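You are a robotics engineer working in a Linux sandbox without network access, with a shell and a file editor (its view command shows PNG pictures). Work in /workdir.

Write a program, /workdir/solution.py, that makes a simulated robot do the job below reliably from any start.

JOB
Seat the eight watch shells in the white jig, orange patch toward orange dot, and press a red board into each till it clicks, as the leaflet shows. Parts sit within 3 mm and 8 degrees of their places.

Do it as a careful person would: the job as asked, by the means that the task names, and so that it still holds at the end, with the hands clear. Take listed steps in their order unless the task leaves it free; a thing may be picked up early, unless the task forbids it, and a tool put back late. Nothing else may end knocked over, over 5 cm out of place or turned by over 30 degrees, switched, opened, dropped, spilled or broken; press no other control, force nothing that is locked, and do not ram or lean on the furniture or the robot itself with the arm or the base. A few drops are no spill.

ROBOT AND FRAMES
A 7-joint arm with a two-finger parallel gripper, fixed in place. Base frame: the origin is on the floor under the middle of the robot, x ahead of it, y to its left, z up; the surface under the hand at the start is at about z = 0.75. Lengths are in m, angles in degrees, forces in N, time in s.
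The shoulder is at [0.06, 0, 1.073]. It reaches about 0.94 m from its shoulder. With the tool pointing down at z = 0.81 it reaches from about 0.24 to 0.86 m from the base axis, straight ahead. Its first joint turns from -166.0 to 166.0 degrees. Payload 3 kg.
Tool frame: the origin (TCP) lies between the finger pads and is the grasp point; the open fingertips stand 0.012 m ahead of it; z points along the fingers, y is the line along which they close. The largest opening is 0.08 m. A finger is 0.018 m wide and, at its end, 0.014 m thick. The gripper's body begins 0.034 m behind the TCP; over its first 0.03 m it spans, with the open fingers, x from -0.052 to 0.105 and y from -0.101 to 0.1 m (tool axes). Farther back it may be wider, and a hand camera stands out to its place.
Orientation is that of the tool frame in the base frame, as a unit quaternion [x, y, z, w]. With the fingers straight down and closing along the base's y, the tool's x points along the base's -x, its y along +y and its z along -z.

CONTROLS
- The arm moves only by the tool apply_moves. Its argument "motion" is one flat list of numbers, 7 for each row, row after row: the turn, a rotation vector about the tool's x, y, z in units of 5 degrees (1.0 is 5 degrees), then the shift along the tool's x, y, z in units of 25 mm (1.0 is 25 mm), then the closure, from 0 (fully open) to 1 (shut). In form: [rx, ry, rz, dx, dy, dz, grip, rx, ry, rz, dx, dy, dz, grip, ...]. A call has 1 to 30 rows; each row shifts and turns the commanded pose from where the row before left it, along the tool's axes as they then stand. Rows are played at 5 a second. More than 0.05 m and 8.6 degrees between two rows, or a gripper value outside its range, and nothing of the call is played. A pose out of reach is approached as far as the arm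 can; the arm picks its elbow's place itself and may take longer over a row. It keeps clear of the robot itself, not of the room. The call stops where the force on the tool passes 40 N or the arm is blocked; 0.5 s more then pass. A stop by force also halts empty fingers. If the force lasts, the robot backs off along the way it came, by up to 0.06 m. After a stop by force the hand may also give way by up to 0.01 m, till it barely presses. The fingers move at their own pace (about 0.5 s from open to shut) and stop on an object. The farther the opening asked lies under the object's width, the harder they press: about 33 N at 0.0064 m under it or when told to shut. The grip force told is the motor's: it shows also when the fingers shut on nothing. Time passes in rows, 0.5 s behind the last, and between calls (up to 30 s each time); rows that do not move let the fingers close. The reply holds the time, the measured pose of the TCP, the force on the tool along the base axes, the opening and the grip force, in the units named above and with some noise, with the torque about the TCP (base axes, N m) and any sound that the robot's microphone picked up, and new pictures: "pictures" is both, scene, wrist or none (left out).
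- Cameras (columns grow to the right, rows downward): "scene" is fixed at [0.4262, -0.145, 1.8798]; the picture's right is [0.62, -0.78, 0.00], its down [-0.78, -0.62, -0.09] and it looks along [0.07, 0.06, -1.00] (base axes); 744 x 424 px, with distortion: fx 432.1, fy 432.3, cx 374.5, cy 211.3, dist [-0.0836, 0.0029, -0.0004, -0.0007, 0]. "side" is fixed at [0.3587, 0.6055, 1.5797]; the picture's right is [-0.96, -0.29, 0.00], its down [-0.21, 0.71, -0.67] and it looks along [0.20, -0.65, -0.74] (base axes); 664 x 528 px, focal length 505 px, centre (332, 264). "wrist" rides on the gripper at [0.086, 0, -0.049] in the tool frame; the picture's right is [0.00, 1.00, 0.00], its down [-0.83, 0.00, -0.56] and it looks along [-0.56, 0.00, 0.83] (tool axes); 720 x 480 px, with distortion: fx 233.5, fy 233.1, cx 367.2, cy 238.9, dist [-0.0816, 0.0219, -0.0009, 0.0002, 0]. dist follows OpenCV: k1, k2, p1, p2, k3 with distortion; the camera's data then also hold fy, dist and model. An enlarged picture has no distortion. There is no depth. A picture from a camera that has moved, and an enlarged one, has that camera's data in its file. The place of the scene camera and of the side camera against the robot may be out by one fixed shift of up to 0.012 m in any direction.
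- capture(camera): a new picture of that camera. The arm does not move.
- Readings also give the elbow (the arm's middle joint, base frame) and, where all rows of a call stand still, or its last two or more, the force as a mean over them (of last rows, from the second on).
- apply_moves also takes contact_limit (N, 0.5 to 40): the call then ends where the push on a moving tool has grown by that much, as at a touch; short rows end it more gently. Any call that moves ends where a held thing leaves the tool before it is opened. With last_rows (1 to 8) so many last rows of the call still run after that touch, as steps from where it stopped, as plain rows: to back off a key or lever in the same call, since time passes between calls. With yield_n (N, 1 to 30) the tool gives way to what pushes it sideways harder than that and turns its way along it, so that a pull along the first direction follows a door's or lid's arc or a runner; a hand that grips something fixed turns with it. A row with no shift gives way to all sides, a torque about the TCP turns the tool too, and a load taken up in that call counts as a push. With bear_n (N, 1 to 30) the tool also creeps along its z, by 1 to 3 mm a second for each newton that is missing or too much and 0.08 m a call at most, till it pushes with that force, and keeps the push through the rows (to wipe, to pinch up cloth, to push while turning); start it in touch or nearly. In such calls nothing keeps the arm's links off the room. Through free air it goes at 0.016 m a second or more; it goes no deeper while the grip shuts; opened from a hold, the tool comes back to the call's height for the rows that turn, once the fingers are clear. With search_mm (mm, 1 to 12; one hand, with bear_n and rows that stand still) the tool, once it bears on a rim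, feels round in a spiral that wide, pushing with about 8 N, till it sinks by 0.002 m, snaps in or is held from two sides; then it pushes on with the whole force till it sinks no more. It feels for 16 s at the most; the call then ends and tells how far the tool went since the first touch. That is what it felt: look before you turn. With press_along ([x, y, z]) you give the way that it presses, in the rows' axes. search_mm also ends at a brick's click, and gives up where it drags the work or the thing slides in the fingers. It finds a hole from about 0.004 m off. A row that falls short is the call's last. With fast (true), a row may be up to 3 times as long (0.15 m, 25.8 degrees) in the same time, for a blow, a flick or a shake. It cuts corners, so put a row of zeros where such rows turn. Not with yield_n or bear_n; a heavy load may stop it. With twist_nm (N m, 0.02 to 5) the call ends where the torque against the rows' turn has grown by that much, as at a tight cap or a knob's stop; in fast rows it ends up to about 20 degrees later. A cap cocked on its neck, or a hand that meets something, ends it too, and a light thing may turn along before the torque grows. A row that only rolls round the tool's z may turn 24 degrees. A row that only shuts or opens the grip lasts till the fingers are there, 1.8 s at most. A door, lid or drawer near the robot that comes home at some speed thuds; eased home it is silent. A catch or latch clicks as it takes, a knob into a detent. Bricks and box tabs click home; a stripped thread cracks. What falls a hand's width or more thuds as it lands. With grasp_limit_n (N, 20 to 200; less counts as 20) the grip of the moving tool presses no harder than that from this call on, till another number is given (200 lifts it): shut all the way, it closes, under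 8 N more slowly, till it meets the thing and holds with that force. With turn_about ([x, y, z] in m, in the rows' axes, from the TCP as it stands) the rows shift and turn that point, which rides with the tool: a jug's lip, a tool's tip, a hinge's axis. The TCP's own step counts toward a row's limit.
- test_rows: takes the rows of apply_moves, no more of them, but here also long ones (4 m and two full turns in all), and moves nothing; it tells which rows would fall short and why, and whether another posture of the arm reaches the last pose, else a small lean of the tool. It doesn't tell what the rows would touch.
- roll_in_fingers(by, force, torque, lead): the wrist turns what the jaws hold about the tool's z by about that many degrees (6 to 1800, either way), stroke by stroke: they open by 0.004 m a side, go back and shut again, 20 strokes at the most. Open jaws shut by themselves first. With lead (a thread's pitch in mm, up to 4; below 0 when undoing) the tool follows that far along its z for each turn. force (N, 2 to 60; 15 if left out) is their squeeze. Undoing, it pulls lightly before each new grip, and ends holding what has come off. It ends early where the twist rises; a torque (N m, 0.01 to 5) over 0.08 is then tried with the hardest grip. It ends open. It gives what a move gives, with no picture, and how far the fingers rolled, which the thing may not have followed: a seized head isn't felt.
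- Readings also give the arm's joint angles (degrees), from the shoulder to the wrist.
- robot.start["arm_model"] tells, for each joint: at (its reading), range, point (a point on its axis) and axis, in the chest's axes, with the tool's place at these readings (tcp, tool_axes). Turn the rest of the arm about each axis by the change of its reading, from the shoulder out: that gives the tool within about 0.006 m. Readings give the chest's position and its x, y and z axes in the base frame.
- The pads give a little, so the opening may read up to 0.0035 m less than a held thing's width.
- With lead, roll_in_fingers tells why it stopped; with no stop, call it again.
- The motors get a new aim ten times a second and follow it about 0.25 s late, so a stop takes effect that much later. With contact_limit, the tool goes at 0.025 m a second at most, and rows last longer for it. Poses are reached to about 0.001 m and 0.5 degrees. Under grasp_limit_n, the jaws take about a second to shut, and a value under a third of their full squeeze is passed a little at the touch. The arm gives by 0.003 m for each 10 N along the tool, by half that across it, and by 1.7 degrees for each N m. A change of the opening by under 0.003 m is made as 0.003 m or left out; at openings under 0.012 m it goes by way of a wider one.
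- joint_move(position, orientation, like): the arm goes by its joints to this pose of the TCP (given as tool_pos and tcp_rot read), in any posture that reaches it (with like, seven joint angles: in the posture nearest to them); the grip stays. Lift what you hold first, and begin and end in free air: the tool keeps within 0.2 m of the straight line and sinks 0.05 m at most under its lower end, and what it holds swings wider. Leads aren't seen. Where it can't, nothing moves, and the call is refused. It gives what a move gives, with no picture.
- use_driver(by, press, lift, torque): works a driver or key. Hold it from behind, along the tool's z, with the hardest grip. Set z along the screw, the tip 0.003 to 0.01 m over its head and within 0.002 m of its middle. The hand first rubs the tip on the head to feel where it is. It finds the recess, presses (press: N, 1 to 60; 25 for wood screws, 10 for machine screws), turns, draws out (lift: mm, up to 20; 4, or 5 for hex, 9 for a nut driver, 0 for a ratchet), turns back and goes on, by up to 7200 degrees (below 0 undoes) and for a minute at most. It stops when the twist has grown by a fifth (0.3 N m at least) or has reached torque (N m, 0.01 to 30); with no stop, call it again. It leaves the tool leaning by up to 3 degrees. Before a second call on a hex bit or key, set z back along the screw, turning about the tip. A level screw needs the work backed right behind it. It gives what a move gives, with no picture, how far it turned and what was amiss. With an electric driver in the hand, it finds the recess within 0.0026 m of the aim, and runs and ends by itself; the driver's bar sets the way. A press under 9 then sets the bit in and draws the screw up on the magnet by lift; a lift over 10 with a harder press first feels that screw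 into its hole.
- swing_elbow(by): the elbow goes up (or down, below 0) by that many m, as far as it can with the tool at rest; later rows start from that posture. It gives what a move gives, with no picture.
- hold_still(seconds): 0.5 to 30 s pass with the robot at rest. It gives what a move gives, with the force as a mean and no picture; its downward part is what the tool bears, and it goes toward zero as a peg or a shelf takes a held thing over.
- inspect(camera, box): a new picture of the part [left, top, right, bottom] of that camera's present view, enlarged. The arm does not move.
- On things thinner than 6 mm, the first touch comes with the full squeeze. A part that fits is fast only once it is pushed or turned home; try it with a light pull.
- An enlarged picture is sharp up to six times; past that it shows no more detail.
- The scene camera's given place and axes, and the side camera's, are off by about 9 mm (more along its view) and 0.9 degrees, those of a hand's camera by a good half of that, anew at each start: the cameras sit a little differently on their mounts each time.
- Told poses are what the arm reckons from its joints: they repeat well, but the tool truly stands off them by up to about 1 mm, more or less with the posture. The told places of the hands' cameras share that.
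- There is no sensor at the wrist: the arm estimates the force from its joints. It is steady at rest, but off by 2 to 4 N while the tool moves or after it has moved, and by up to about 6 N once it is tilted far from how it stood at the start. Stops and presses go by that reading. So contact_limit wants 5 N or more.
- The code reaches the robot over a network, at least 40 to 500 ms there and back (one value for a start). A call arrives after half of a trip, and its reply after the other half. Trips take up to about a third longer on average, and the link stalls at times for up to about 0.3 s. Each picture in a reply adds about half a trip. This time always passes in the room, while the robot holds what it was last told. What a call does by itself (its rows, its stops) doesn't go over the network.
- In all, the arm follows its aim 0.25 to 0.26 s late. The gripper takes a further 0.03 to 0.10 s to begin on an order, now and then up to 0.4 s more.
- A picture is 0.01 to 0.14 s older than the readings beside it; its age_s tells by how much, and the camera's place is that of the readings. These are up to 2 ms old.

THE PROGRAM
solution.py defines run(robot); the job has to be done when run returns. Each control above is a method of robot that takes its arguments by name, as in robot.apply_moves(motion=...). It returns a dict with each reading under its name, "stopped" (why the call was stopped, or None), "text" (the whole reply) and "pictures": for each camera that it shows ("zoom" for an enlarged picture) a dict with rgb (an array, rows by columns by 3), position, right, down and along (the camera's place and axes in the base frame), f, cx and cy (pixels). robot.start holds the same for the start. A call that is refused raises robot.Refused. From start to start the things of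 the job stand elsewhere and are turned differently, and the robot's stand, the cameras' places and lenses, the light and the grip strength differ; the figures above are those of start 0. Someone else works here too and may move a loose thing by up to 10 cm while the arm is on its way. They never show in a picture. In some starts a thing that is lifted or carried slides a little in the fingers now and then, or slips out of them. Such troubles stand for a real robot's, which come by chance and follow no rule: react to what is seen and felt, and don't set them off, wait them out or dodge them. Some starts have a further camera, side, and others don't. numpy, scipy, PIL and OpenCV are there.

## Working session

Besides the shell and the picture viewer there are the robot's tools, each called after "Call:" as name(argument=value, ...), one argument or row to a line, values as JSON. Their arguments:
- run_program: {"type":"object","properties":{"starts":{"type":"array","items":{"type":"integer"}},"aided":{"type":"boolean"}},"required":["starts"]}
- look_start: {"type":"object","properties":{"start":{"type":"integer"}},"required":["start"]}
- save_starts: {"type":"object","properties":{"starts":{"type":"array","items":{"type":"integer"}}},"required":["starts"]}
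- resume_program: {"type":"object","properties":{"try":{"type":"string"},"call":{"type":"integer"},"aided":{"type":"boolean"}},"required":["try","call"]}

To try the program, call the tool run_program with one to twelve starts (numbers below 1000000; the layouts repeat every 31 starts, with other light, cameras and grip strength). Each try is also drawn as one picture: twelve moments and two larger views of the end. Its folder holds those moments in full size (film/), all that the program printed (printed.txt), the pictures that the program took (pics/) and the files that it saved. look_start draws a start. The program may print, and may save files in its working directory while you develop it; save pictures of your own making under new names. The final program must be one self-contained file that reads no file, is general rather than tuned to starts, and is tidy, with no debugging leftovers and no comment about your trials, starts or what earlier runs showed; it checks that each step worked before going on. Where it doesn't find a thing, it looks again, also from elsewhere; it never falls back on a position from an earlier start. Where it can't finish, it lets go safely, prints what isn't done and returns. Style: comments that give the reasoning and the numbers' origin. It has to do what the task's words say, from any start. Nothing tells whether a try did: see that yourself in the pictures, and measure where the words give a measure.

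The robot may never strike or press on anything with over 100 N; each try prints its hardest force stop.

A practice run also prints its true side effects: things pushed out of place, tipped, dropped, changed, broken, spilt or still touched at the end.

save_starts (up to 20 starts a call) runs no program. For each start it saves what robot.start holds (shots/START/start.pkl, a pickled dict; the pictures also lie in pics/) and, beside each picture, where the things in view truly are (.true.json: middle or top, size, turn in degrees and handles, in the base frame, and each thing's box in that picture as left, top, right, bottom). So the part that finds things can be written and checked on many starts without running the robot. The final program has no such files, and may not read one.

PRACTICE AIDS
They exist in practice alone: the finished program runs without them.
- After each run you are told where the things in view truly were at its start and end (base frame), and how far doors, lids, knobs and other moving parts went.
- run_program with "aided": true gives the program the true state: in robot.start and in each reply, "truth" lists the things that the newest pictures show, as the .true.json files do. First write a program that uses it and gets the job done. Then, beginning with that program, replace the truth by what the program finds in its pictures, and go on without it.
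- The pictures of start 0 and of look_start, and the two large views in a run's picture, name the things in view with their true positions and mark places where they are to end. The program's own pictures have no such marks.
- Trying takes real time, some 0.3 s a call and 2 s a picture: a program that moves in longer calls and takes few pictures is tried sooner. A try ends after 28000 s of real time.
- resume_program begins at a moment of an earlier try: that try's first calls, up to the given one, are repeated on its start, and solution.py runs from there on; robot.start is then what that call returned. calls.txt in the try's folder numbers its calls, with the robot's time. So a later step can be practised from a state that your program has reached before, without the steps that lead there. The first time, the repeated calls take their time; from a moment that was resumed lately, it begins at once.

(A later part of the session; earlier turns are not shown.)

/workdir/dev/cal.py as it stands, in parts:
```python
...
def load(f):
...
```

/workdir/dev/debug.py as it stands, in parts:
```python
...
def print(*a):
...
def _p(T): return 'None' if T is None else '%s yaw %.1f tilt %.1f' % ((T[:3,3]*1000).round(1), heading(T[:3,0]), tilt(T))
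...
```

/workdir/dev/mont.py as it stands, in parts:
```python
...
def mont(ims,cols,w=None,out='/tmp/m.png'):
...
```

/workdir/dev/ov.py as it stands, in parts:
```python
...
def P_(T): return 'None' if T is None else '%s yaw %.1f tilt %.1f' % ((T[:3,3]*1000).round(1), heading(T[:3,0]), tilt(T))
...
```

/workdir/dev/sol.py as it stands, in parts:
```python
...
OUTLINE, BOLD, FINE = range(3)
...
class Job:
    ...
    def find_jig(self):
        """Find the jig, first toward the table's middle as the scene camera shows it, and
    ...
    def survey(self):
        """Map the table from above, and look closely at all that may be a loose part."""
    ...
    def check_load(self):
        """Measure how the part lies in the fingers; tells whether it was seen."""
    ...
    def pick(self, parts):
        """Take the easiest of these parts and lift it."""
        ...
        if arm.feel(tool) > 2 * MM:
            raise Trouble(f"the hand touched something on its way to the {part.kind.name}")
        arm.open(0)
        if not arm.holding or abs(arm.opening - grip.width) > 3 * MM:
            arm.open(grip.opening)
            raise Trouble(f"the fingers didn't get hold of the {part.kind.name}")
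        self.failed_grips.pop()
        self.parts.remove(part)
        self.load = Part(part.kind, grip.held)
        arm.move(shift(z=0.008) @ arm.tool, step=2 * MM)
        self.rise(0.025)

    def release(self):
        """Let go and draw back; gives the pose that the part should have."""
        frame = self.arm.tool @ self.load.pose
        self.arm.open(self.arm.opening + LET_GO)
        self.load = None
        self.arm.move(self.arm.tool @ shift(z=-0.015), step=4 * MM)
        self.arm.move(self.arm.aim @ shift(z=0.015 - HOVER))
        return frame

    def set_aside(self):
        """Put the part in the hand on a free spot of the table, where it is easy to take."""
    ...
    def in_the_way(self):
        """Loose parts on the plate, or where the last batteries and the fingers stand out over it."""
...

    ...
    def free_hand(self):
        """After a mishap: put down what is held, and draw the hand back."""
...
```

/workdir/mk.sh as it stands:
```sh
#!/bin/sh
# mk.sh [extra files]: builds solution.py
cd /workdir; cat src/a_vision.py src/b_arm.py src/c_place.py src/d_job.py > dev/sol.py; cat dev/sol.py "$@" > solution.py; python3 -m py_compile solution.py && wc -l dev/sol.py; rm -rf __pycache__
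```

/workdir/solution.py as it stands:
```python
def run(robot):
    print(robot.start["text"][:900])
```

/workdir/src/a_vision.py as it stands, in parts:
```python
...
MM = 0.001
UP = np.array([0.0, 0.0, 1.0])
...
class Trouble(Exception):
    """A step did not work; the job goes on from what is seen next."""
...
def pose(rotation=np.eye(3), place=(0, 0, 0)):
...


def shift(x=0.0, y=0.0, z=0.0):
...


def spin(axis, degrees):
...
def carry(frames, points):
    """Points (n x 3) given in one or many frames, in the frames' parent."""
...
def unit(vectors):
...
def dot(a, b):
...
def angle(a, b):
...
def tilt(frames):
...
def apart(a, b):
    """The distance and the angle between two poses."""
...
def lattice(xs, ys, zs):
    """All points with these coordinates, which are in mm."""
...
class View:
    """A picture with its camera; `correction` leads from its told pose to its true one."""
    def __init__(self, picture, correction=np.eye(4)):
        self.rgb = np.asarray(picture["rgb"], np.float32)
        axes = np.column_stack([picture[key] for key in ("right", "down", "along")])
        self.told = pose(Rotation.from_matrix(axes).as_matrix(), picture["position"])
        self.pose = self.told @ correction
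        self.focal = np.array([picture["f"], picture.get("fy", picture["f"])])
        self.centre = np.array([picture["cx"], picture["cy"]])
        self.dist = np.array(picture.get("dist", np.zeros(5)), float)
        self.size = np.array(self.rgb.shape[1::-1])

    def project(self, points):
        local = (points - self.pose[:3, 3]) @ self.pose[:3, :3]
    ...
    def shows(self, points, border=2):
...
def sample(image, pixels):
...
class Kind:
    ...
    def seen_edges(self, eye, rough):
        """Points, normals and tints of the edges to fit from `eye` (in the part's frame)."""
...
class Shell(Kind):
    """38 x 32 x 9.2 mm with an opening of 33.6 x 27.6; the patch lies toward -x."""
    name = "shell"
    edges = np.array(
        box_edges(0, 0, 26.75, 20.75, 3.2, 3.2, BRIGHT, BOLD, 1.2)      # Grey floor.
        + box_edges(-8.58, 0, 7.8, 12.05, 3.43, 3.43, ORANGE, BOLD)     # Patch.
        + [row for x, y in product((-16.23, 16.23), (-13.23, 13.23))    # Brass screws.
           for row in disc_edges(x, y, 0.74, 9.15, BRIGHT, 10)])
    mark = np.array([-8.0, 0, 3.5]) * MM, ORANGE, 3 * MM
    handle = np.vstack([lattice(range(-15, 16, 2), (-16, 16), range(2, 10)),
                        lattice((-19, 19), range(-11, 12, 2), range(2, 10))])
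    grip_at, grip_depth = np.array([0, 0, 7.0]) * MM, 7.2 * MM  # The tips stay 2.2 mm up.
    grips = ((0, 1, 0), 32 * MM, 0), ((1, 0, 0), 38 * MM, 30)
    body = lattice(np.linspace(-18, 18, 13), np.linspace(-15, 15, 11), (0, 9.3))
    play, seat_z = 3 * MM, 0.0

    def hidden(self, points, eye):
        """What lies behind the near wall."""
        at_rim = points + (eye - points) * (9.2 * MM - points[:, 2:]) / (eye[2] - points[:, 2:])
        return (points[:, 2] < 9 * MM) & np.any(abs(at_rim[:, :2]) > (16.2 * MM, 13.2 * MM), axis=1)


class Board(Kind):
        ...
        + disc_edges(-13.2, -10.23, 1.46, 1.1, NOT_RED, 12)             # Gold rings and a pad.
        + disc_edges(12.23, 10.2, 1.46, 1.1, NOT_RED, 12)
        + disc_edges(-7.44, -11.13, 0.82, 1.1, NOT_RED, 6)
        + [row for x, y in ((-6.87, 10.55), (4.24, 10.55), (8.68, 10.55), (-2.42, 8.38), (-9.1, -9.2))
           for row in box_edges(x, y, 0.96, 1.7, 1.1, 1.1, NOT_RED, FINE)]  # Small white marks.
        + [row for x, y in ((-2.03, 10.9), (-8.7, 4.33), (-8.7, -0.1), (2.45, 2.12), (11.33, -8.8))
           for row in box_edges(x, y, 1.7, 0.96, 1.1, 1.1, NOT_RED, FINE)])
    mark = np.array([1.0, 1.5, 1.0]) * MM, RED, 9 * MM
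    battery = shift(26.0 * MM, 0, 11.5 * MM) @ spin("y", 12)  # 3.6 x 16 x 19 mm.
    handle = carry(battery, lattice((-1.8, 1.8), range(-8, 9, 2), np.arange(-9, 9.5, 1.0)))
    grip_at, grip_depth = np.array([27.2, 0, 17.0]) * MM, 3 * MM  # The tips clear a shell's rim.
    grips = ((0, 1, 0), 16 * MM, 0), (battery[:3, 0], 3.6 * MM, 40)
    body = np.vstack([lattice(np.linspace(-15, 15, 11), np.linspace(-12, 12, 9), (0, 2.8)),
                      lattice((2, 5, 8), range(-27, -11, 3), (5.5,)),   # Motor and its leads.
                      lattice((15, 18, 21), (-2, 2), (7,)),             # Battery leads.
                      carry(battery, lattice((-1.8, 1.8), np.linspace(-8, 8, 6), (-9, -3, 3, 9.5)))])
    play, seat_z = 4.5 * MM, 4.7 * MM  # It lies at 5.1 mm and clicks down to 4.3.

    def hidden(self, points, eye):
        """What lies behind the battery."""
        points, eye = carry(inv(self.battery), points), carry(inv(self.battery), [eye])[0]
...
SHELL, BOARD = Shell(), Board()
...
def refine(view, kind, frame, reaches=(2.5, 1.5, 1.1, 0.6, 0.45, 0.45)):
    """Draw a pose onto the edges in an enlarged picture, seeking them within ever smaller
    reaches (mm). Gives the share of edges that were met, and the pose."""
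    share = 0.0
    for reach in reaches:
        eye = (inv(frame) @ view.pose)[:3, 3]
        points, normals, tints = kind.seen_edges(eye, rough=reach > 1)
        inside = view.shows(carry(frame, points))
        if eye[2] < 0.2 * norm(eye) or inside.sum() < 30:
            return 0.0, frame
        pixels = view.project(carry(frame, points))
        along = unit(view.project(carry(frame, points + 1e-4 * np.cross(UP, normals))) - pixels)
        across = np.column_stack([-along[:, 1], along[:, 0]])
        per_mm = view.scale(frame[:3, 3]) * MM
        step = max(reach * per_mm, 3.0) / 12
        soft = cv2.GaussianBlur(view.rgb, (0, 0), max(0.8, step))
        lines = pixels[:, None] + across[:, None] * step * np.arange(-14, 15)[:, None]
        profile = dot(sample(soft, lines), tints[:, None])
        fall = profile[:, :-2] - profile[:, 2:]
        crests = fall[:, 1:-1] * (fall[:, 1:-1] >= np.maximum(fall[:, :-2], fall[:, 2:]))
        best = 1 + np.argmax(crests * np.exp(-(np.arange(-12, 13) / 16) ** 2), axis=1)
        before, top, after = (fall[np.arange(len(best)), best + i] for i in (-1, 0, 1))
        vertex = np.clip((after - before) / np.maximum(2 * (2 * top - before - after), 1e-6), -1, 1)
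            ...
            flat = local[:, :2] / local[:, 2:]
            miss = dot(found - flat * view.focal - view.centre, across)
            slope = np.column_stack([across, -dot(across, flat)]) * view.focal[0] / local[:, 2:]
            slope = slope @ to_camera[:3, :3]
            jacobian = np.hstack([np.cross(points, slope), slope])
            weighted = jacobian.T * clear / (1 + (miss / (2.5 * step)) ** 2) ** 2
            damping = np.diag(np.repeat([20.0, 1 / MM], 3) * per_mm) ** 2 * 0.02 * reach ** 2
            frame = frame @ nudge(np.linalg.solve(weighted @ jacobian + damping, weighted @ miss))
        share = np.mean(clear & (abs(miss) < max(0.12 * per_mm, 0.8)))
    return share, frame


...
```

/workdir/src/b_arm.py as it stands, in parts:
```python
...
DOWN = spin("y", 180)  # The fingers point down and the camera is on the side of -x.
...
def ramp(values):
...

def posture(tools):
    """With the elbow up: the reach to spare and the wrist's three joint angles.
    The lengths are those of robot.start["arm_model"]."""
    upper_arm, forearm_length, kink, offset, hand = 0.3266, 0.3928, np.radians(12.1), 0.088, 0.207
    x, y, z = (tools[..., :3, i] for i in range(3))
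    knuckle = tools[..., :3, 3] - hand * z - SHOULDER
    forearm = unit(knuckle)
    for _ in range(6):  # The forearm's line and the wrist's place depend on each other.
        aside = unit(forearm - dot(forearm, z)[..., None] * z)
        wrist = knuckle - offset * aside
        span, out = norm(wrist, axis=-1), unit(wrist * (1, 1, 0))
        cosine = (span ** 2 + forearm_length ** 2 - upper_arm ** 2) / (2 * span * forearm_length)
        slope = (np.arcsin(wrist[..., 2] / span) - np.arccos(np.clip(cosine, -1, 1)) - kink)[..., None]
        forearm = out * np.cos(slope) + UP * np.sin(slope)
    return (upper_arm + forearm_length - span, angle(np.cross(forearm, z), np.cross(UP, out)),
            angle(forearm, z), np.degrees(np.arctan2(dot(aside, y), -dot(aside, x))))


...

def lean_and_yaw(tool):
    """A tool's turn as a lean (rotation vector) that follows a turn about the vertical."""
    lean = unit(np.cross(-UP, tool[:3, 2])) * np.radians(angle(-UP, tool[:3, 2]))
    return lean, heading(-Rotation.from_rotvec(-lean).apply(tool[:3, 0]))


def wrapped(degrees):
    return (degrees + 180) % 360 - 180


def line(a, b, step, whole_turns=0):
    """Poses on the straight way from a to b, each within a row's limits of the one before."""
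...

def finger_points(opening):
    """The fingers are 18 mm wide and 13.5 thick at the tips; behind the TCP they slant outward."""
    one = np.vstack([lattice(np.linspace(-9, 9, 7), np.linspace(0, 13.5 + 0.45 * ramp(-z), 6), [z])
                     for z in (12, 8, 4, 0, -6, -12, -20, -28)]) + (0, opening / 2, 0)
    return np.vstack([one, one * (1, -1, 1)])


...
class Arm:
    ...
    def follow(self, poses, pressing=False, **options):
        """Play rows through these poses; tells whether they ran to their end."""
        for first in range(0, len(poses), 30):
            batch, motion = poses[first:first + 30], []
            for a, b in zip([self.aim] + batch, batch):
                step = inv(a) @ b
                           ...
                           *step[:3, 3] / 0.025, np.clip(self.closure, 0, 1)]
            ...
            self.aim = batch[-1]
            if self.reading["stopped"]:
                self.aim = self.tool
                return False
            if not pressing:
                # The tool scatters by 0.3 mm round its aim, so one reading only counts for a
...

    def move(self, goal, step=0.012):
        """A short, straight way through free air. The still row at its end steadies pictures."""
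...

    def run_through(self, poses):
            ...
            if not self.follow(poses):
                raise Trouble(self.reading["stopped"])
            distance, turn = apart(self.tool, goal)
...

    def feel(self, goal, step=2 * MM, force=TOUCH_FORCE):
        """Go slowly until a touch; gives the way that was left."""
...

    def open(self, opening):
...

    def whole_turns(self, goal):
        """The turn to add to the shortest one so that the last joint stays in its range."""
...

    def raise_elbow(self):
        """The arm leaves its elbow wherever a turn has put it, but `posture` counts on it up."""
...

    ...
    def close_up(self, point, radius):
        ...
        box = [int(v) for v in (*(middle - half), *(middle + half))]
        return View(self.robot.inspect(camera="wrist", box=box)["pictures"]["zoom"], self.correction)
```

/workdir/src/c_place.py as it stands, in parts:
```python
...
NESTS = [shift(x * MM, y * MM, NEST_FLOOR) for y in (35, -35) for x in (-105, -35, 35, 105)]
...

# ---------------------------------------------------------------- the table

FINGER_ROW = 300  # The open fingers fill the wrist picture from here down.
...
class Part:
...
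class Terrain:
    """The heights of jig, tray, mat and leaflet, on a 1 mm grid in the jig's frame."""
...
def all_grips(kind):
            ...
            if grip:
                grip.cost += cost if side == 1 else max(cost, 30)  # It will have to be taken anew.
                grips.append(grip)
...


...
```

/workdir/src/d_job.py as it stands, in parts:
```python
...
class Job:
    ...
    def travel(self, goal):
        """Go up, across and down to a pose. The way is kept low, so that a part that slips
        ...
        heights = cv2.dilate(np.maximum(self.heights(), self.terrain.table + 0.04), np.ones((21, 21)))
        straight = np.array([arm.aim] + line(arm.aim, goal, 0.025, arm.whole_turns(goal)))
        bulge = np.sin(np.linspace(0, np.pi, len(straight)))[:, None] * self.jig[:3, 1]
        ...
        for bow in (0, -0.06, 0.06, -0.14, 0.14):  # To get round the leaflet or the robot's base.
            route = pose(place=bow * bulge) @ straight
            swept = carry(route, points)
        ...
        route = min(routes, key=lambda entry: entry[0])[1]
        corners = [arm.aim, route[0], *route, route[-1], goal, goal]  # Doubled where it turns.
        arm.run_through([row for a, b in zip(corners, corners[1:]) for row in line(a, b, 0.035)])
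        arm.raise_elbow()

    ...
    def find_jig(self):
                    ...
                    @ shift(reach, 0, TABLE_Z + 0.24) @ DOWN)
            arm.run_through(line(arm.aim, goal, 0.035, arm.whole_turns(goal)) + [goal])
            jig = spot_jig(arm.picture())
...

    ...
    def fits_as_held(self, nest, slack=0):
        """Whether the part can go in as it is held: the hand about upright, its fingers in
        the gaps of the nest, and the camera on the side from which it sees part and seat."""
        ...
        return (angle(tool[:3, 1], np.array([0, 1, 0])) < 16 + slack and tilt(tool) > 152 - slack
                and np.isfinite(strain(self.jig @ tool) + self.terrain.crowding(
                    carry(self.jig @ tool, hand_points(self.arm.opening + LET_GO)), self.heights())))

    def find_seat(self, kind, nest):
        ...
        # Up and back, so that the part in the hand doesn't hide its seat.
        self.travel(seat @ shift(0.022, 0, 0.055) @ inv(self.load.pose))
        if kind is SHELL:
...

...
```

```bash
cd /workdir && cat > dev/ed.py <<'EOF'
A='/workdir/src/a_vision.py'; B='/workdir/src/b_arm.py'; C='/workdir/src/c_place.py'; J='/workdir/src/d_job.py'
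def sub(f,a,b,n=1):
    s=open(f).read(); assert s.count(a)==n,(f,a,s.count(a)); open(f,'w').write(s.replace(a,b))
def between(f,a,b,new):
    s=open(f).read(); assert s.count(a)==1,(a,s.count(a)); i=s.index(a); j=s.index(b,i+1) if b else len(s); open(f,'w').write(s[:i]+new+s[j:])
EOF
cp -r src src_011; cd dev; python3 - <<'EOF'
from ed import *
# battery and grips
sub(A,'''battery = shift(26.0 * MM, 0, 11.5 * MM) @ spin("y", 12)  # 3.6 x 16 x 19 mm.''','''battery = shift(26.3 * MM, 0, 11.5 * MM) @ spin("z", 6) @ spin("y", 14)  # 3.6 x 16 x 19 mm.''')
between(A,"    grip_at, grip_depth = np.array([27.2, 0, 17.0])","    body = np.vstack([lattice(np.linspace(-15",
'''    grip_at, grip_depth = carry(battery, [(0, 0, 5 * MM)])[0], 3 * MM  # The tips clear a shell's rim.
    grips = [(battery[:3, 0], 3.6 * MM, 0)]  # By its faces: held by its edges, it would swivel.
''')
sub(A,"    grips = ((0, 1, 0), 32 * MM, 0), ((1, 0, 0), 38 * MM, 30)","    grips = [((0, 1, 0), 32 * MM, 0), ((1, 0, 0), 38 * MM, 30)]")
sub(C,"                grip.cost += cost if side == 1 else max(cost, 30)  # It will have to be taken anew.","                grip.cost += cost")
# fingers hide things
sub(A,"        self.size = np.array(self.rgb.shape[1::-1])\n","        self.size = np.array(self.rgb.shape[1::-1])\n        self.fingers = np.zeros(self.rgb.shape[:2], np.float32)  # 1 where they hide the view.\n")
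sub(A,"""        inside = view.shows(carry(frame, points))
        if eye[2] < 0.2 * norm(eye) or inside.sum() < 30:
            return 0.0, frame
        pixels = view.project(carry(frame, points))
""","""        pixels = view.project(carry(frame, points))
        inside = view.shows(carry(frame, points)) & (sample(view.fingers, pixels[None])[0] < 0.5)
        if eye[2] < 0.2 * norm(eye) or inside.sum() < 30:
            return 0.0, frame
""")
sub(A,"        share = np.mean(clear & (abs(miss) < max(0.12 * per_mm, 0.8)))","        met = clear & (abs(miss) < max(0.12 * per_mm, 0.8))\n        share = met.sum() / max(inside.sum(), 0.65 * len(points))")
sub(A,"""        points, normals, tints = kind.seen_edges(eye, rough=reach > 1)
""","""        points, normals, tints = kind.seen_edges(eye, rough=reach > 1)
        if eye[2] < 0.2 * norm(eye) or len(points) < 30:
            return 0.0, frame
""")
sub(A,"""        if eye[2] < 0.2 * norm(eye) or inside.sum() < 30:
            return 0.0, frame
""","")
sub(B,"""        return View(self.robot.inspect(camera="wrist", box=box)["pictures"]["zoom"], self.correction)
""","""        view = View(self.robot.inspect(camera="wrist", box=box)["pictures"]["zoom"], self.correction)
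        for finger in np.split(finger_points(self.opening), 2):
            for piece in finger[finger[:, 2] >= 0], finger[finger[:, 2] <= 0]:
                outline = cv2.convexHull(view.project(carry(self.tool, piece)).astype(np.int32))
                cv2.fillConvexPoly(view.fingers, outline, 1)
        return view
""")
# routes by the last joint
between(B,"    return (upper_arm + forearm_length - span","def lean_and_yaw",'''    twist = np.degrees(np.arctan2(dot(aside, y), -dot(aside, x)))
    return (upper_arm + forearm_length - span, angle(np.cross(forearm, z), np.cross(UP, out)),
            angle(forearm, z), wrapped(twist + 45))


def strain(tools):
    """How awkward these poses are for the arm. It is infinite out of reach, where the wrist is
    so nearly straight that it might flip over, and at the last joint's ends, 164 degrees out."""
    spare, roll, bend, twist = posture(tools)
    cost = (1500 * ramp(0.025 - spare) + 1.5 * ramp(22 - bend) + 0.3 * ramp(roll - 45)
            + ramp(abs(twist) - 145))
    return np.where((spare > 0.002) & (bend > 11) & (roll < 100) & (abs(twist) < 161), cost, np.inf)


''')
sub(B,'''    """With the elbow up: the reach to spare and the wrist's three joint angles.
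    The lengths are those of robot.start["arm_model"]."""''','''    """With the elbow up: the reach to spare and the wrist's three joint angles, the last one
    from the middle of its range. The lengths are those of robot.start["arm_model"]."""''')
between(B,"def wrapped(degrees):","def finger_points",'''def line(a, b, step, least=1):
    """Poses on the straight way from a to b, each within a row's limits of the one before."""
    (lean_a, yaw_a), (lean_b, yaw_b) = lean_and_yaw(a), lean_and_yaw(b)
    turn = wrapped(yaw_b - yaw_a)
    turning = abs(turn) + np.degrees(norm(lean_b - lean_a))
    count = int(np.ceil(max(least, apart(a, b)[0] / step, turning / 8)))
    parts = np.arange(1, count + 1) / count
    leans = Rotation.from_rotvec(lean_a + np.outer(parts, lean_b - lean_a)).as_matrix()
    places = a[:3, 3] + np.outer(parts, b[:3, 3] - a[:3, 3])
    return list(pose(leans, places) @ spin("z", yaw_a + parts * turn) @ DOWN)


def twist_evenly(route):
    """The route with the tool so turned that the last joint goes evenly from its first angle
    to its final one, and so never through the gap in its range."""
    twists = posture(route)[3]
    return route @ spin("z", np.linspace(twists[0], twists[-1], len(route)) - twists)


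''')
sub(B,"def posture(tools):","def wrapped(degrees):\n    return (degrees + 180) % 360 - 180\n\n\ndef posture(tools):")
between(B,"    def whole_turns(self, goal):","    def raise_elbow",'''    def route(self, goal):
        """The straight way from here to a pose, with poses enough for the last joint's turn."""
        twist = abs(posture(goal)[3] - posture(self.aim)[3])
        return np.array([self.aim] + line(self.aim, goal, 0.025, twist / 6))

''')
sub(B,"""            if self.reading["stopped"]:
                self.aim = self.tool
                return False
""","""            if self.reading["stopped"] or "out of reach" in self.reading["text"]:
                self.aim = self.tool
                return False
""")
sub(B,"""raise Trouble(self.reading["stopped"])""","""raise Trouble(self.reading["stopped"] or "the way leads out of reach")""")
sub(J,"straight = np.array([arm.aim] + line(arm.aim, goal, 0.025, arm.whole_turns(goal)))","straight = arm.route(goal)")
sub(J,"route = pose(place=bow * bulge) @ straight","route = twist_evenly(pose(place=bow * bulge) @ straight)")
sub(J,"""        corners = [arm.aim, route[0], *route, route[-1], goal, goal]  # Doubled where it turns.
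        arm.run_through([row for a, b in zip(corners, corners[1:]) for row in line(a, b, 0.035)])
""","""        arm.run_through([route[0], *route, route[-1], goal])  # Doubled, corners aren't cut.
""")
sub(J,"arm.run_through(line(arm.aim, goal, 0.035, arm.whole_turns(goal)) + [goal])","arm.run_through(twist_evenly(arm.route(goal)))")
between(B,"    def move(self, goal, step=0.012):","    def feel(",'''    def run_through(self, corners, step=0.035):
        """Go through free air from pose to pose. The still row at the end steadies pictures."""
        goal = corners[-1]
        for _ in range(3):
            rows = [row for a, b in zip([self.aim, *corners], corners) for row in line(a, b, step)]
            if not self.follow(rows + [goal]):
                raise Trouble(self.reading["stopped"] or "the way leads out of reach")
            distance, turn = apart(self.tool, goal)
            if distance < 1.5 * MM and turn < 1.5:
                return
            corners = [goal]
        raise Trouble("the arm doesn't get to its place")

    def move(self, goal, step=0.012):
        self.run_through([goal], step)

''')
between(J,'''        """Whether the part can go in as it is held''',"                and np.isfinite(strain(self.jig @ tool)",
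'''        """Whether the part can go in as it is held: the hand about upright and clear of
        everything, its fingers in the gaps of the nest."""
        kind = self.load.kind
        tool = NESTS[nest] @ shift(z=kind.seat_z) @ inv(self.load.pose)
        return (abs(angle(tool[:3, 1], np.array(kind.grips[0][0])) - 90) > 78 - slack
                and tilt(tool) > 150 - slack
''')
sub(J,"""        self.travel(seat @ shift(0.022, 0, 0.055) @ inv(self.load.pose))""","""        tool = seat @ inv(self.load.pose)
        self.travel(pose(place=0.055 * UP - 0.022 * unit(tool[:3, 0] * (1, 1, 0))) @ tool)""")
EOF
cd ..; ./mk.sh; cat > /tmp/e4.py <<'EOF'
import sys; sys.path.insert(0,'/workdir/dev')
from ov import *
import json
T=pose(Rotation.from_quat([0.982, -0.085, 0.171, 0.013]).as_matrix(),[0.6298, -0.149, 0.8378]); print(np.round(posture(T),3))
a=shift(.6,.2,.85)@spin('z',-100)@DOWN; b=shift(.6,-.2,.85)@spin('z',170)@DOWN@spin('x',14)
r=twist_evenly(np.array([a]+line(a,b,.025,20))); print(posture(r)[3].round(), apart(r[-1],b))
print({k.name:len(all_grips(k)) for k in (SHELL,BOARD)})
for s in range(16):
    tr={}
    for f in glob.glob(f'shots/{s}/pics/*.true.json'):
        d=json.load(open(f)); d=d if isinstance(d,list) else [x for v in d.values() if isinstance(v,list) for x in v]
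        for t in d:
            if 'board' in t['name']: tr[tuple(t['centre'])]=t
    print(s,len(tr),[(t['centre'],t['yaw'],t['tilt']) for t in tr.values() if t['centre'][2]>.770 and t['tilt']<12])
EOF
python3 /tmp/e4.py
```

```text
1350 dev/sol.py
[   0.262    0.696    5.864 -174.499]
[ 165.  149.  132.  116.   99.   83.   66.   50.   33.   17.    0.  -16.  -32.  -49.  -65.  -82.  -98. -115. -131. -148. -164.] (np.float64(0.0), np.float64(1.3039344470845113e-14))
{'shell': 1200, 'board': 550}
0 8 [([0.639, -0.185, 0.775], 157.0, 5)]
1 8 []
2 8 [([0.676, -0.008, 0.773], 157.0, 4)]
3 8 [([0.91, 0.215, 0.773], -101.0, 0), ([0.626, 0.473, 0.774], 145.0, 4), ([0.629, 0.361, 0.773], -179.0, 0)]
4 8 [([0.533, -0.069, 0.773], -54.0, 0)]
5 8 []
6 8 [([0.632, -0.094, 0.772], -120.0, 1)]
7 8 []
8 8 [([0.693, -0.094, 0.772], 7.0, 1), ([0.636, -0.02, 0.774], -4.0, 6), ([0.639, -0.25, 0.773], 154.0, 0)]
9 8 []
10 8 [([0.64, 0.0, 0.773], 27.0, 0)]
11 8 [([0.673, -0.212, 0.773], -147.0, 0)]
12 8 [([0.586, -0.11, 0.773], -169.0, 3), ([0.696, -0.337, 0.773], 123.0, 0)]
13 8 []
14 8 [([0.547, -0.09, 0.774], 95.0, 5)]
15 8 []
```

```bash
cd /workdir/dev && python3 - <<'EOF'
from ed import *
sub(C,"""# ---------------------------------------------------------------- the table
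""",'''# What of a flat board is lower than the nests' floors: its outline and its battery's foot.
SKIRT = np.vstack([BOARD.edges[BOARD.edges[:, 9] == OUTLINE, :3] * MM,
                   carry(BOARD.battery, lattice((-1.8, 1.8), range(-8, 9, 2), [-9]))])


def wedged(frames):
    """How far a board at these poses in the jig's frame reaches in under the nests."""
    points = carry(frames, SKIRT)
    x, y = abs(abs(abs(points[..., 0]) - 0.07) - 0.035), abs(abs(points[..., 1]) - 0.035)
    return np.minimum(22.8 * MM - x, 19.8 * MM - y).max(axis=-1)


def way_out(frame):
    """Poses along the plate that lead a wedged board into the open: of all straight slides with
    an even turn, the one that keeps it under the nests for the shortest way and least deeply."""
    moves = lattice(range(-48, 49, 3), range(-48, 49, 3), [0])
    parts = np.linspace(0, 1, 13)[1:]
    best, least = None, np.inf
    for turn in range(-60, 61, 5):
        turned = shift(*frame[:3, 3]) @ spin("z", parts * turn) @ pose(frame[:3, :3])
        free = moves[wedged(pose(place=moves) @ turned[-1]) < -1.5 * MM]
        ways = pose(place=free[:, None] * parts[:, None]) @ turned
        lengths = np.hypot(norm(free, axis=1), 0.02 * np.radians(turn))
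        costs = lengths * (1 + np.mean(ramp(wedged(ways) / MM + 1) ** 2, axis=1))
        if len(costs) and costs.min() < least:
            best, least = ways[np.argmin(costs)], costs.min()
    return best


# ---------------------------------------------------------------- the table
''')
EOF
cd ..; ./mk.sh; cat > /tmp/e5.py <<'EOF'
import sys; sys.path.insert(0,'/workdir/dev')
from ov import *
ims=[]
for s in (0,2,3,4,6,8,10,12):
    d=pickle.load(open(f'runs/011_start{s}/survey1.pkl','rb'))
    for k,T,_ in d['parts']:
        L=inv(d['jig'])@T
        if k=='board' and abs(L[0,3])<.16 and abs(L[1,3])<.09 and wedged(L)>-.001:
            t=time.time(); w=way_out(L); print(s,P_(L),'depth %.1f'%(wedged(L)*1e3),'->',P_(w[-1]),(wedged(w)*1e3).round(1),'%.1fs'%(time.time()-t))
            im=np.full((400,400,3),255,np.uint8); px=lambda p:np.int32((p[...,:2]-L[:2,3])*[3000,-3000]+200)
            for n in NESTS: cv2.fillConvexPoly(im,px(carry(n,lattice((-22.8,22.8),(-19.8,19.8),[0]))[[0,1,3,2]]),(200,200,200))
            for F,c in ((L,(0,0,255)),(w[5],(0,200,255)),(w[-1],(0,160,0))):
                for p in px(carry(F,SKIRT)): cv2.circle(im,tuple(p),1,c,-1)
                cv2.circle(im,tuple(px(carry(F,[(.005,-.023,0)]))[0]),12,c,1)
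            cv2.putText(im,str(s),(5,20),0,.7,(0,0,0),2); ims.append(im)
mont(ims,4)
EOF
python3 /tmp/e5.py
```

```text
1379 dev/sol.pyTraceback (most recent call last):
  File "/tmp/e5.py", line 9, in <module>
    t=time.time(); w=way_out(L); print(s,P_(L),'depth %.1f'%(wedged(L)*1e3),'->',P_(w[-1]),(wedged(w)*1e3).round(1),'%.1fs'%(time.time()-t))
                                                                                    ~^^^^
TypeError: 'NoneType' object is not subscriptable
```

View /tmp/m.png

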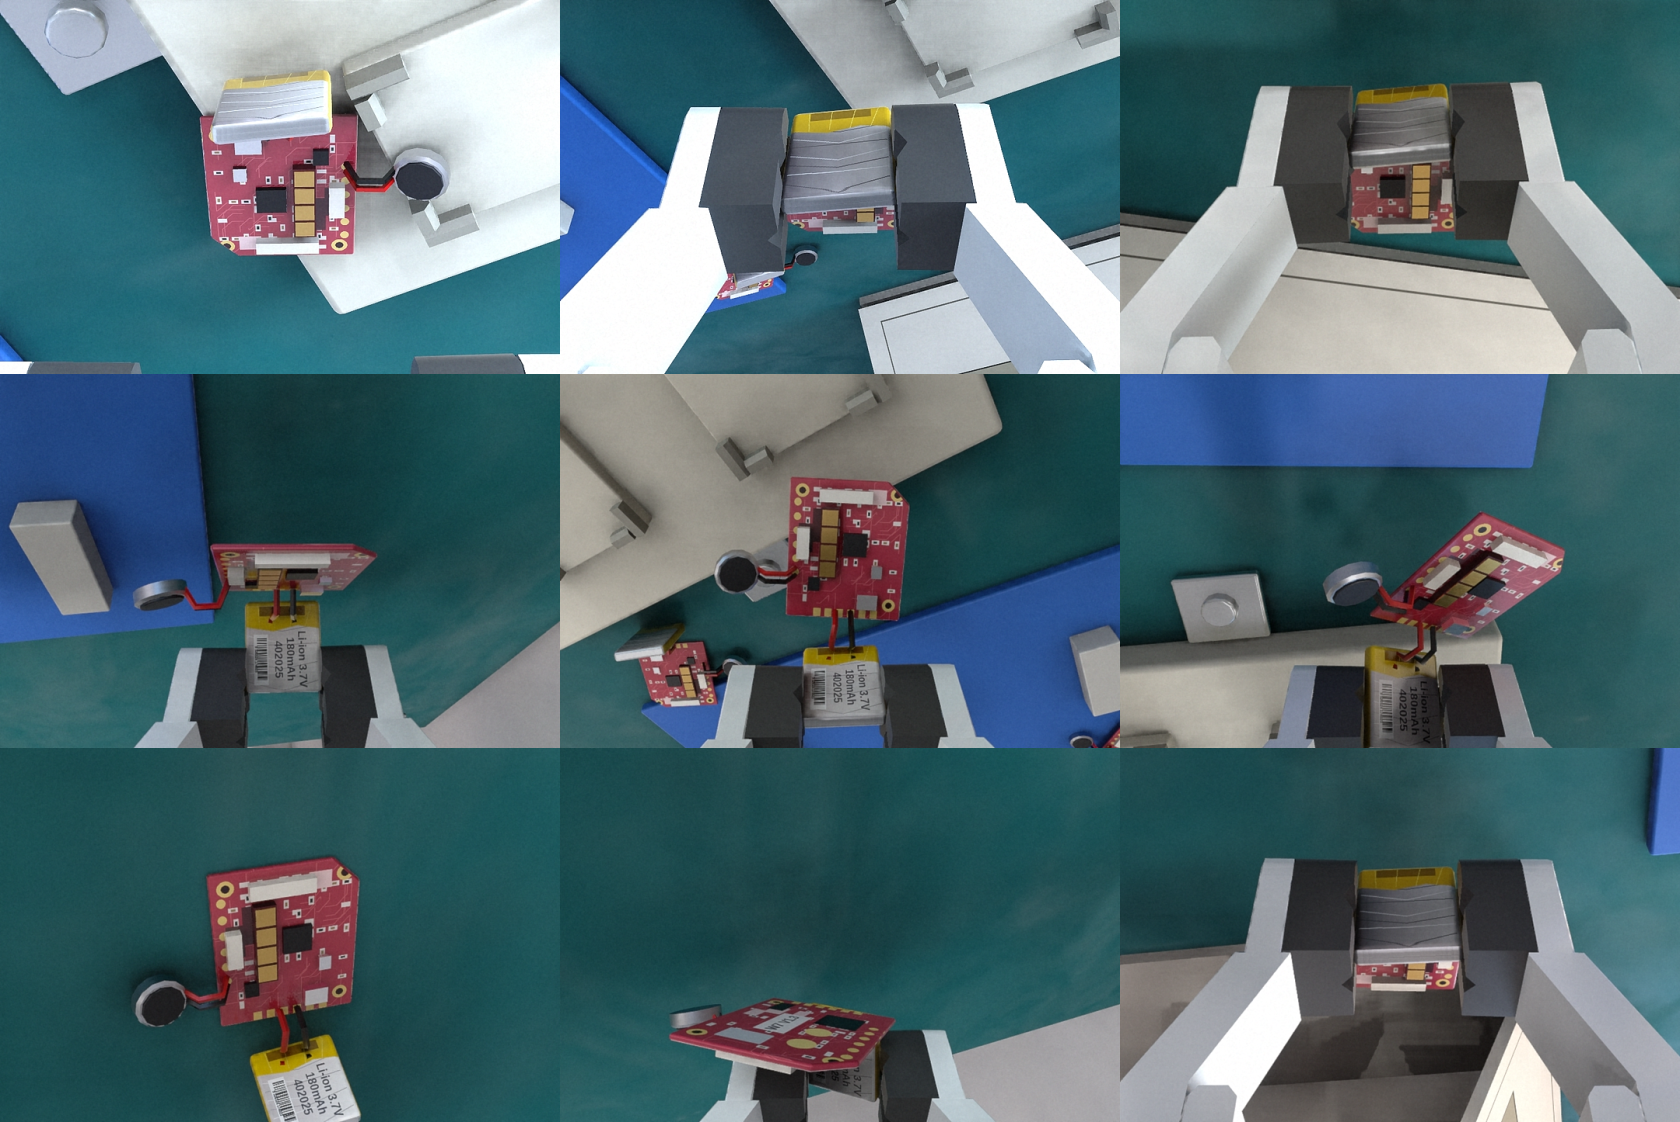

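```bash
cd /workdir/dev && python3 - <<'EOF'
from ed import *
between(C,"# What of a flat board is lower","def wedged",'''SKIRT = BOARD.edges[BOARD.edges[:, 9] == OUTLINE, :3] * MM


''')
sub(C,"range(-48, 49, 3), range(-48, 49, 3)","range(-44, 45, 2), range(-44, 45, 2)")
EOF
cd ..; ./mk.sh; python3 /tmp/e5.py
```

```text
1377 dev/sol.py
2 [70.7 20.6  0.5] yaw -113.2 tilt 2.7 depth 4.4 -> [66.7  0.6  0.5] yaw -118.2 tilt 2.7 [ 4.1  3.8  3.5  3.2  2.5  1.7  1.2  0.7  0.  -0.7 -1.  -1.6] 0.1s
3 [69.8 62.   0.3] yaw -169.9 tilt 4.6 depth 2.3 -> [73.8 70.   0.3] yaw -154.9 tilt 4.6 [ 1.8  1.2  0.8  0.2 -0.2 -0.7 -1.3 -1.9 -2.4 -2.7 -3.1 -3.5] 0.6s
6 [144.6  32.5   0.3] yaw -30.0 tilt 1.3 depth 3.0 -> [150.6  32.5   0.3] yaw -30.0 tilt 1.3 [ 2.5  2.   1.5  1.   0.5 -0.  -0.5 -1.  -1.5 -2.  -2.5 -3. ] 0.7s
8 [140.2  25.1  -0.1] yaw 96.7 tilt 1.2 depth 2.2 -> [144.2  25.1  -0.1] yaw 91.7 tilt 1.2 [ 1.7  1.3  0.9  0.4 -0.  -0.4 -0.9 -1.3 -1.8 -2.2 -2.6 -3.1] 0.7s
8 [ 66.  -31.1   0.9] yaw 86.2 tilt 5.4 depth 5.3 -> [ 74.  -75.1   0.9] yaw 101.2 tilt 5.4 [ 4.4  3.5  2.7  2.3  1.9  1.6  1.2  1.2  1.2  1.1  0.5 -2.4] 0.1s
12 [ 68.9 -14.7  -0.5] yaw -78.6 tilt 3.8 depth 2.4 -> [72.9 -0.7 -0.5] yaw -118.6 tilt 3.8 [ 1.9  1.5  1.   0.8  1.3  1.7  2.1  2.1  0.6 -0.7 -1.3 -1.7] 0.1s
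```

```bash
cd /workdir/dev && python3 - <<'EOF'
from ed import *
sub(J,"""        self.load = Part(part.kind, grip.held)
""","""        self.load = Part(part.kind, grip.held)
        self.slide_free()
""")
sub(J,"    def release(self):",'''    def slide_free(self):
        pass

    def release(self):''')
EOF
cat > t3.py <<'EOF'

def slide_free(self):
    arm = self.arm
    print('closed', arm.opening, arm.reading['gripper_force'], arm.reading['ft_force'])
    self.check_load()
    L = inv(self.jig) @ arm.tool @ self.load.pose
    print('at', _p(L), wedged(L))
    if wedged(L) < -MM: return
    way = way_out(L); print('to', _p(way[-1]))
    held = self.load.pose
    for i, W in enumerate(way):
        ok = arm.follow(line(arm.aim, self.jig @ W @ inv(held), 1.5 * MM), pressing=True)
        print('  step', i, 'F', arm.reading['ft_force'], 'M', arm.reading['moment'], 'w', arm.opening)
        if i % 4 == 3 or not ok:
            self.check_load(); L = inv(self.jig) @ arm.tool @ self.load.pose; print('  now', _p(L), wedged(L))
        if not ok: break
    for i in range(4):
        arm.follow([shift(z=0.002) @ arm.aim], pressing=True); print('  lift F', arm.reading['ft_force'], 'w', arm.opening)
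Job.slide_free = slide_free
_sg = Terrain.sightings
Terrain.sightings = lambda s, v: [(k, p) for k, p in _sg(s, v) if k is BOARD and norm(p - s.jig[:3, 3]) < 0.26]
def _run(robot):
    job = Job(robot); job.find_jig(); job.survey()
    for _ in range(len(job.in_the_way())):
        try:
            job.pick(job.in_the_way()); job.check_load(); job.set_aside()
        except Trouble as t:
            print('Trouble', t); job.free_hand()
EOF
cd ..; ./mk.sh dev/debug.py dev/t3.py
```

```text
1381 dev/sol.py
```

Call:
run_program(
  starts=[2,3,8,12,14],
  aided=true,
)

```text
start 2: the program ran to its end; ended at 118 s after 70 calls; force stops 1, the hardest at 42 N; side effects: none; picture: runs/013_start2/film.png
truly, at the start (base frame, m): bare watch shell middle [0.492, 0.37, 0.759], turned -68.0 degrees; bare watch shell middle [0.511, 0.299, 0.759], turned -75.0 degrees; bare watch shell middle [0.546, 0.384, 0.759], turned 94.0 degrees; bare watch shell middle [0.566, 0.313, 0.759], turned -77.0 degrees; bare watch shell middle [0.601, 0.399, 0.759], turned -86.0 degrees; bare watch shell middle [0.62, 0.328, 0.759], turned 109.0 degrees; bare watch shell middle [0.655, 0.413, 0.759], turned -77.0 degrees; bare watch shell middle [0.674, 0.342, 0.759], turned -65.0 degrees; red watch board middle [0.807, -0.421, 0.761], turned 76.0 degrees; red watch board middle [0.529, -0.073, 0.761], turned -155.0 degrees; red watch board middle [0.643, -0.136, 0.762], turned -37.0 degrees; red watch board middle [0.728, -0.165, 0.763], turned -32.0 degrees; red watch board middle [0.558, 0.033, 0.767], turned 30.0 degrees; red watch board middle [0.52, -0.235, 0.761], turned 53.0 degrees; red watch board middle [0.697, -0.328, 0.765], turned -21.0 degrees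; red watch board middle [0.676, -0.008, 0.773], turned 157.0 degrees
truly, at the end (base frame, m): bare watch shell middle [0.492, 0.37, 0.759], turned -68.0 degrees; bare watch shell middle [0.511, 0.299, 0.759], turned -75.0 degrees; bare watch shell middle [0.546, 0.384, 0.759], turned 94.0 degrees; bare watch shell middle [0.566, 0.313, 0.759], turned -77.0 degrees; bare watch shell middle [0.601, 0.399, 0.759], turned -86.0 degrees; bare watch shell middle [0.62, 0.328, 0.759], turned 109.0 degrees; bare watch shell middle [0.655, 0.413, 0.759], turned -77.0 degrees; bare watch shell middle [0.674, 0.342, 0.759], turned -65.0 degrees; red watch board middle [0.807, -0.421, 0.761], turned 76.0 degrees; red watch board middle [0.529, -0.073, 0.761], turned -155.0 degrees; red watch board middle [0.643, -0.136, 0.762], turned -37.0 degrees; red watch board middle [0.728, -0.165, 0.763], turned -32.0 degrees; red watch board middle [0.558, 0.033, 0.767], turned 30.0 degrees; red watch board middle [0.52, -0.235, 0.761], turned 53.0 degrees; red watch board middle [0.697, -0.328, 0.765], turned -21.0 degrees; red watch board middle [0.677, -0.006, 0.773], turned 155.0 degrees
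real 66 cpu 5 troubles 1

start 3: the program ran to its end; ended at 152 s after 87 calls; force stops 1, the hardest at 40 N; side effects: none; picture: runs/013_start3/film.png
truly, at the start (base frame, m): bare watch shell middle [0.206, 0.678, 0.759], turned -28.0 degrees; bare watch shell middle [0.266, 0.635, 0.759], turned -35.0 degrees; bare watch shell middle [0.238, 0.724, 0.759], turned 133.0 degrees; bare watch shell middle [0.298, 0.68, 0.759], turned -38.0 degrees; bare watch shell middle [0.271, 0.769, 0.759], turned -47.0 degrees; bare watch shell middle [0.331, 0.726, 0.759], turned 148.0 degrees; bare watch shell middle [0.304, 0.814, 0.759], turned -37.0 degrees; bare watch shell middle [0.364, 0.771, 0.759], turned -26.0 degrees; red watch board middle [0.604, 0.549, 0.761], turned 104.0 degrees; red watch board middle [0.714, 0.053, 0.762], turned -97.0 degrees; red watch board middle [0.91, 0.215, 0.773], turned -101.0 degrees; red watch board middle [0.626, 0.473, 0.774], turned 145.0 degrees; red watch board middle [0.593, 0.276, 0.761], turned -166.0 degrees; red watch board middle [0.665, 0.115, 0.762], turned 127.0 degrees; red watch board middle [0.629, 0.361, 0.773], turned -179.0 degrees; red watch board middle [0.794, 0.298, 0.765], turned 13.0 degrees
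truly, at the end (base frame, m): bare watch shell middle [0.206, 0.678, 0.759], turned -28.0 degrees; bare watch shell middle [0.266, 0.635, 0.759], turned -35.0 degrees; bare watch shell middle [0.238, 0.724, 0.759], turned 133.0 degrees; bare watch shell middle [0.298, 0.68, 0.759], turned -38.0 degrees; bare watch shell middle [0.271, 0.769, 0.759], turned -47.0 degrees; bare watch shell middle [0.331, 0.726, 0.759], turned 148.0 degrees; bare watch shell middle [0.304, 0.814, 0.759], turned -37.0 degrees; bare watch shell middle [0.364, 0.771, 0.759], turned -26.0 degrees; red watch board middle [0.604, 0.549, 0.761], turned 104.0 degrees; red watch board middle [0.714, 0.053, 0.762], turned -97.0 degrees; red watch board middle [0.91, 0.215, 0.773], turned -101.0 degrees; red watch board middle [0.63, 0.476, 0.772], turned 137.0 degrees; red watch board middle [0.593, 0.276, 0.761], turned -166.0 degrees; red watch board middle [0.665, 0.115, 0.762], turned 127.0 degrees; red watch board middle [0.489, 0.327, 0.761], turned 45.0 degrees; red watch board middle [0.794, 0.298, 0.765], turned 13.0 degrees
real 83 cpu 5 troubles 1

start 8: the program ran to its end; ended at 146 s after 97 calls; force stops 1, the hardest at 40 N; side effects: none; picture: runs/013_start8/film.png
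truly, at the start (base frame, m): bare watch shell middle [0.55, 0.358, 0.759], turned -81.0 degrees; bare watch shell middle [0.553, 0.284, 0.759], turned -88.0 degrees; bare watch shell middle [0.606, 0.36, 0.759], turned 81.0 degrees; bare watch shell middle [0.609, 0.286, 0.759], turned -90.0 degrees; bare watch shell middle [0.662, 0.362, 0.759], turned -99.0 degrees; bare watch shell middle [0.665, 0.288, 0.759], turned 96.0 degrees; bare watch shell middle [0.718, 0.364, 0.759], turned -89.0 degrees; bare watch shell middle [0.721, 0.29, 0.759], turned -78.0 degrees; red watch board middle [0.693, -0.094, 0.772], turned 7.0 degrees; red watch board middle [0.727, -0.163, 0.761], turned -106.0 degrees; red watch board middle [0.636, -0.02, 0.774], turned -4.0 degrees; red watch board middle [0.639, -0.25, 0.773], turned 154.0 degrees; red watch board middle [0.698, -0.406, 0.762], turned 105.0 degrees; red watch board middle [0.893, -0.271, 0.761], turned 153.0 degrees; red watch board middle [0.543, -0.135, 0.761], turned 38.0 degrees; red watch board middle [0.781, -0.035, 0.761], turned -91.0 degrees
truly, at the end (base frame, m): bare watch shell middle [0.55, 0.358, 0.759], turned -81.0 degrees; bare watch shell middle [0.553, 0.284, 0.759], turned -88.0 degrees; bare watch shell middle [0.606, 0.36, 0.759], turned 81.0 degrees; bare watch shell middle [0.609, 0.286, 0.759], turned -90.0 degrees; bare watch shell middle [0.662, 0.362, 0.759], turned -99.0 degrees; bare watch shell middle [0.665, 0.288, 0.759], turned 96.0 degrees; bare watch shell middle [0.718, 0.364, 0.759], turned -89.0 degrees; bare watch shell middle [0.721, 0.29, 0.759], turned -78.0 degrees; red watch board middle [0.482, -0.319, 0.761], turned -45.0 degrees; red watch board middle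 [0.727, -0.163, 0.761], turned -106.0 degrees; red watch board middle [0.632, -0.023, 0.775], turned 0.0 degrees; red watch board middle [0.639, -0.25, 0.773], turned 154.0 degrees; red watch board middle [0.698, -0.406, 0.762], turned 105.0 degrees; red watch board middle [0.893, -0.271, 0.761], turned 153.0 degrees; red watch board middle [0.543, -0.135, 0.761], turned 38.0 degrees; red watch board middle [0.781, -0.035, 0.761], turned -91.0 degrees
real 90 cpu 7 troubles 1

start 12: the program ran to its end; ended at 112 s after 64 calls; force stops 0; side effects: none; picture: runs/013_start12/film.png
truly, at the start (base frame, m): bare watch shell middle [0.454, 0.31, 0.759], turned -86.0 degrees; bare watch shell middle [0.449, 0.236, 0.759], turned -93.0 degrees; bare watch shell middle [0.51, 0.306, 0.759], turned 76.0 degrees; bare watch shell middle [0.505, 0.232, 0.759], turned -96.0 degrees; bare watch shell middle [0.566, 0.303, 0.759], turned -104.0 degrees; bare watch shell middle [0.561, 0.229, 0.759], turned 90.0 degrees; bare watch shell middle [0.622, 0.299, 0.759], turned -95.0 degrees; bare watch shell middle [0.617, 0.226, 0.759], turned -84.0 degrees; red watch board middle [0.482, -0.362, 0.761], turned -91.0 degrees; red watch board middle [0.586, -0.11, 0.773], turned -169.0 degrees; red watch board middle [0.45, -0.058, 0.761], turned -41.0 degrees; red watch board middle [0.739, -0.496, 0.761], turned 3.0 degrees; red watch board middle [0.639, -0.499, 0.762], turned -23.0 degrees; red watch board middle [0.854, -0.324, 0.761], turned -171.0 degrees; red watch board middle [0.828, -0.389, 0.761], turned 75.0 degrees; red watch board middle [0.696, -0.337, 0.773], turned 123.0 degrees
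truly, at the end (base frame, m): bare watch shell middle [0.454, 0.31, 0.759], turned -86.0 degrees; bare watch shell middle [0.449, 0.236, 0.759], turned -93.0 degrees; bare watch shell middle [0.51, 0.306, 0.759], turned 76.0 degrees; bare watch shell middle [0.505, 0.232, 0.759], turned -96.0 degrees; bare watch shell middle [0.566, 0.303, 0.759], turned -104.0 degrees; bare watch shell middle [0.561, 0.229, 0.759], turned 90.0 degrees; bare watch shell middle [0.622, 0.299, 0.759], turned -95.0 degrees; bare watch shell middle [0.617, 0.226, 0.759], turned -84.0 degrees; red watch board middle [0.482, -0.362, 0.761], turned -91.0 degrees; red watch board middle [0.588, -0.11, 0.773], turned -167.0 degrees; red watch board middle [0.45, -0.058, 0.761], turned -41.0 degrees; red watch board middle [0.739, -0.496, 0.761], turned 3.0 degrees; red watch board middle [0.639, -0.499, 0.762], turned -23.0 degrees; red watch board middle [0.854, -0.324, 0.761], turned -171.0 degrees; red watch board middle [0.828, -0.389, 0.761], turned 75.0 degrees; red watch board middle [0.696, -0.337, 0.773], turned 123.0 degrees
real 65 cpu 5 troubles 1

start 14: the program ran to its end; ended at 159 s after 96 calls; force stops 0; side effects: none; picture: runs/013_start14/film.png
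truly, at the start (base frame, m): bare watch shell middle [0.467, 0.243, 0.759], turned -57.0 degrees; bare watch shell middle [0.499, 0.176, 0.759], turned -64.0 degrees; bare watch shell middle [0.518, 0.267, 0.759], turned 105.0 degrees; bare watch shell middle [0.55, 0.2, 0.759], turned -67.0 degrees; bare watch shell middle [0.568, 0.291, 0.759], turned -75.0 degrees; bare watch shell middle [0.6, 0.224, 0.759], turned 119.0 degrees; bare watch shell middle [0.619, 0.315, 0.759], turned -66.0 degrees; bare watch shell middle [0.651, 0.249, 0.759], turned -55.0 degrees; red watch board middle [0.53, -0.515, 0.761], turned 0.0 degrees; red watch board middle [0.547, -0.09, 0.774], turned 95.0 degrees; red watch board middle [0.505, -0.192, 0.761], turned 62.0 degrees; red watch board middle [0.671, -0.353, 0.769], turned -138.0 degrees; red watch board middle [0.703, -0.084, 0.766], turned 106.0 degrees; red watch board middle [0.536, -0.443, 0.77], turned 151.0 degrees; red watch board middle [0.446, -0.393, 0.761], turned -6.0 degrees; red watch board middle [0.669, -0.432, 0.77], turned 88.0 degrees
truly, at the end (base frame, m): bare watch shell middle [0.467, 0.243, 0.759], turned -57.0 degrees; bare watch shell middle [0.499, 0.176, 0.759], turned -64.0 degrees; bare watch shell middle [0.518, 0.267, 0.759], turned 105.0 degrees; bare watch shell middle [0.55, 0.2, 0.759], turned -67.0 degrees; bare watch shell middle [0.568, 0.291, 0.759], turned -75.0 degrees; bare watch shell middle [0.6, 0.224, 0.759], turned 119.0 degrees; bare watch shell middle [0.619, 0.315, 0.759], turned -66.0 degrees; bare watch shell middle [0.651, 0.249, 0.759], turned -55.0 degrees; red watch board middle [0.53, -0.515, 0.761], turned 0.0 degrees; red watch board middle [0.45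, -0.358, 0.761], turned -46.0 degrees; red watch board middle [0.505, -0.192, 0.761], turned 62.0 degrees; red watch board middle [0.671, -0.353, 0.769], turned -138.0 degrees; red watch board middle [0.452, -0.437, 0.763], turned -45.0 degrees; red watch board middle [0.536, -0.443, 0.77], turned 151.0 degrees; red watch board middle [0.446, -0.393, 0.761], turned -6.0 degrees; red watch board middle [0.669, -0.432, 0.77], turned 88.0 degrees
real 94 cpu 6 troubles 0
```

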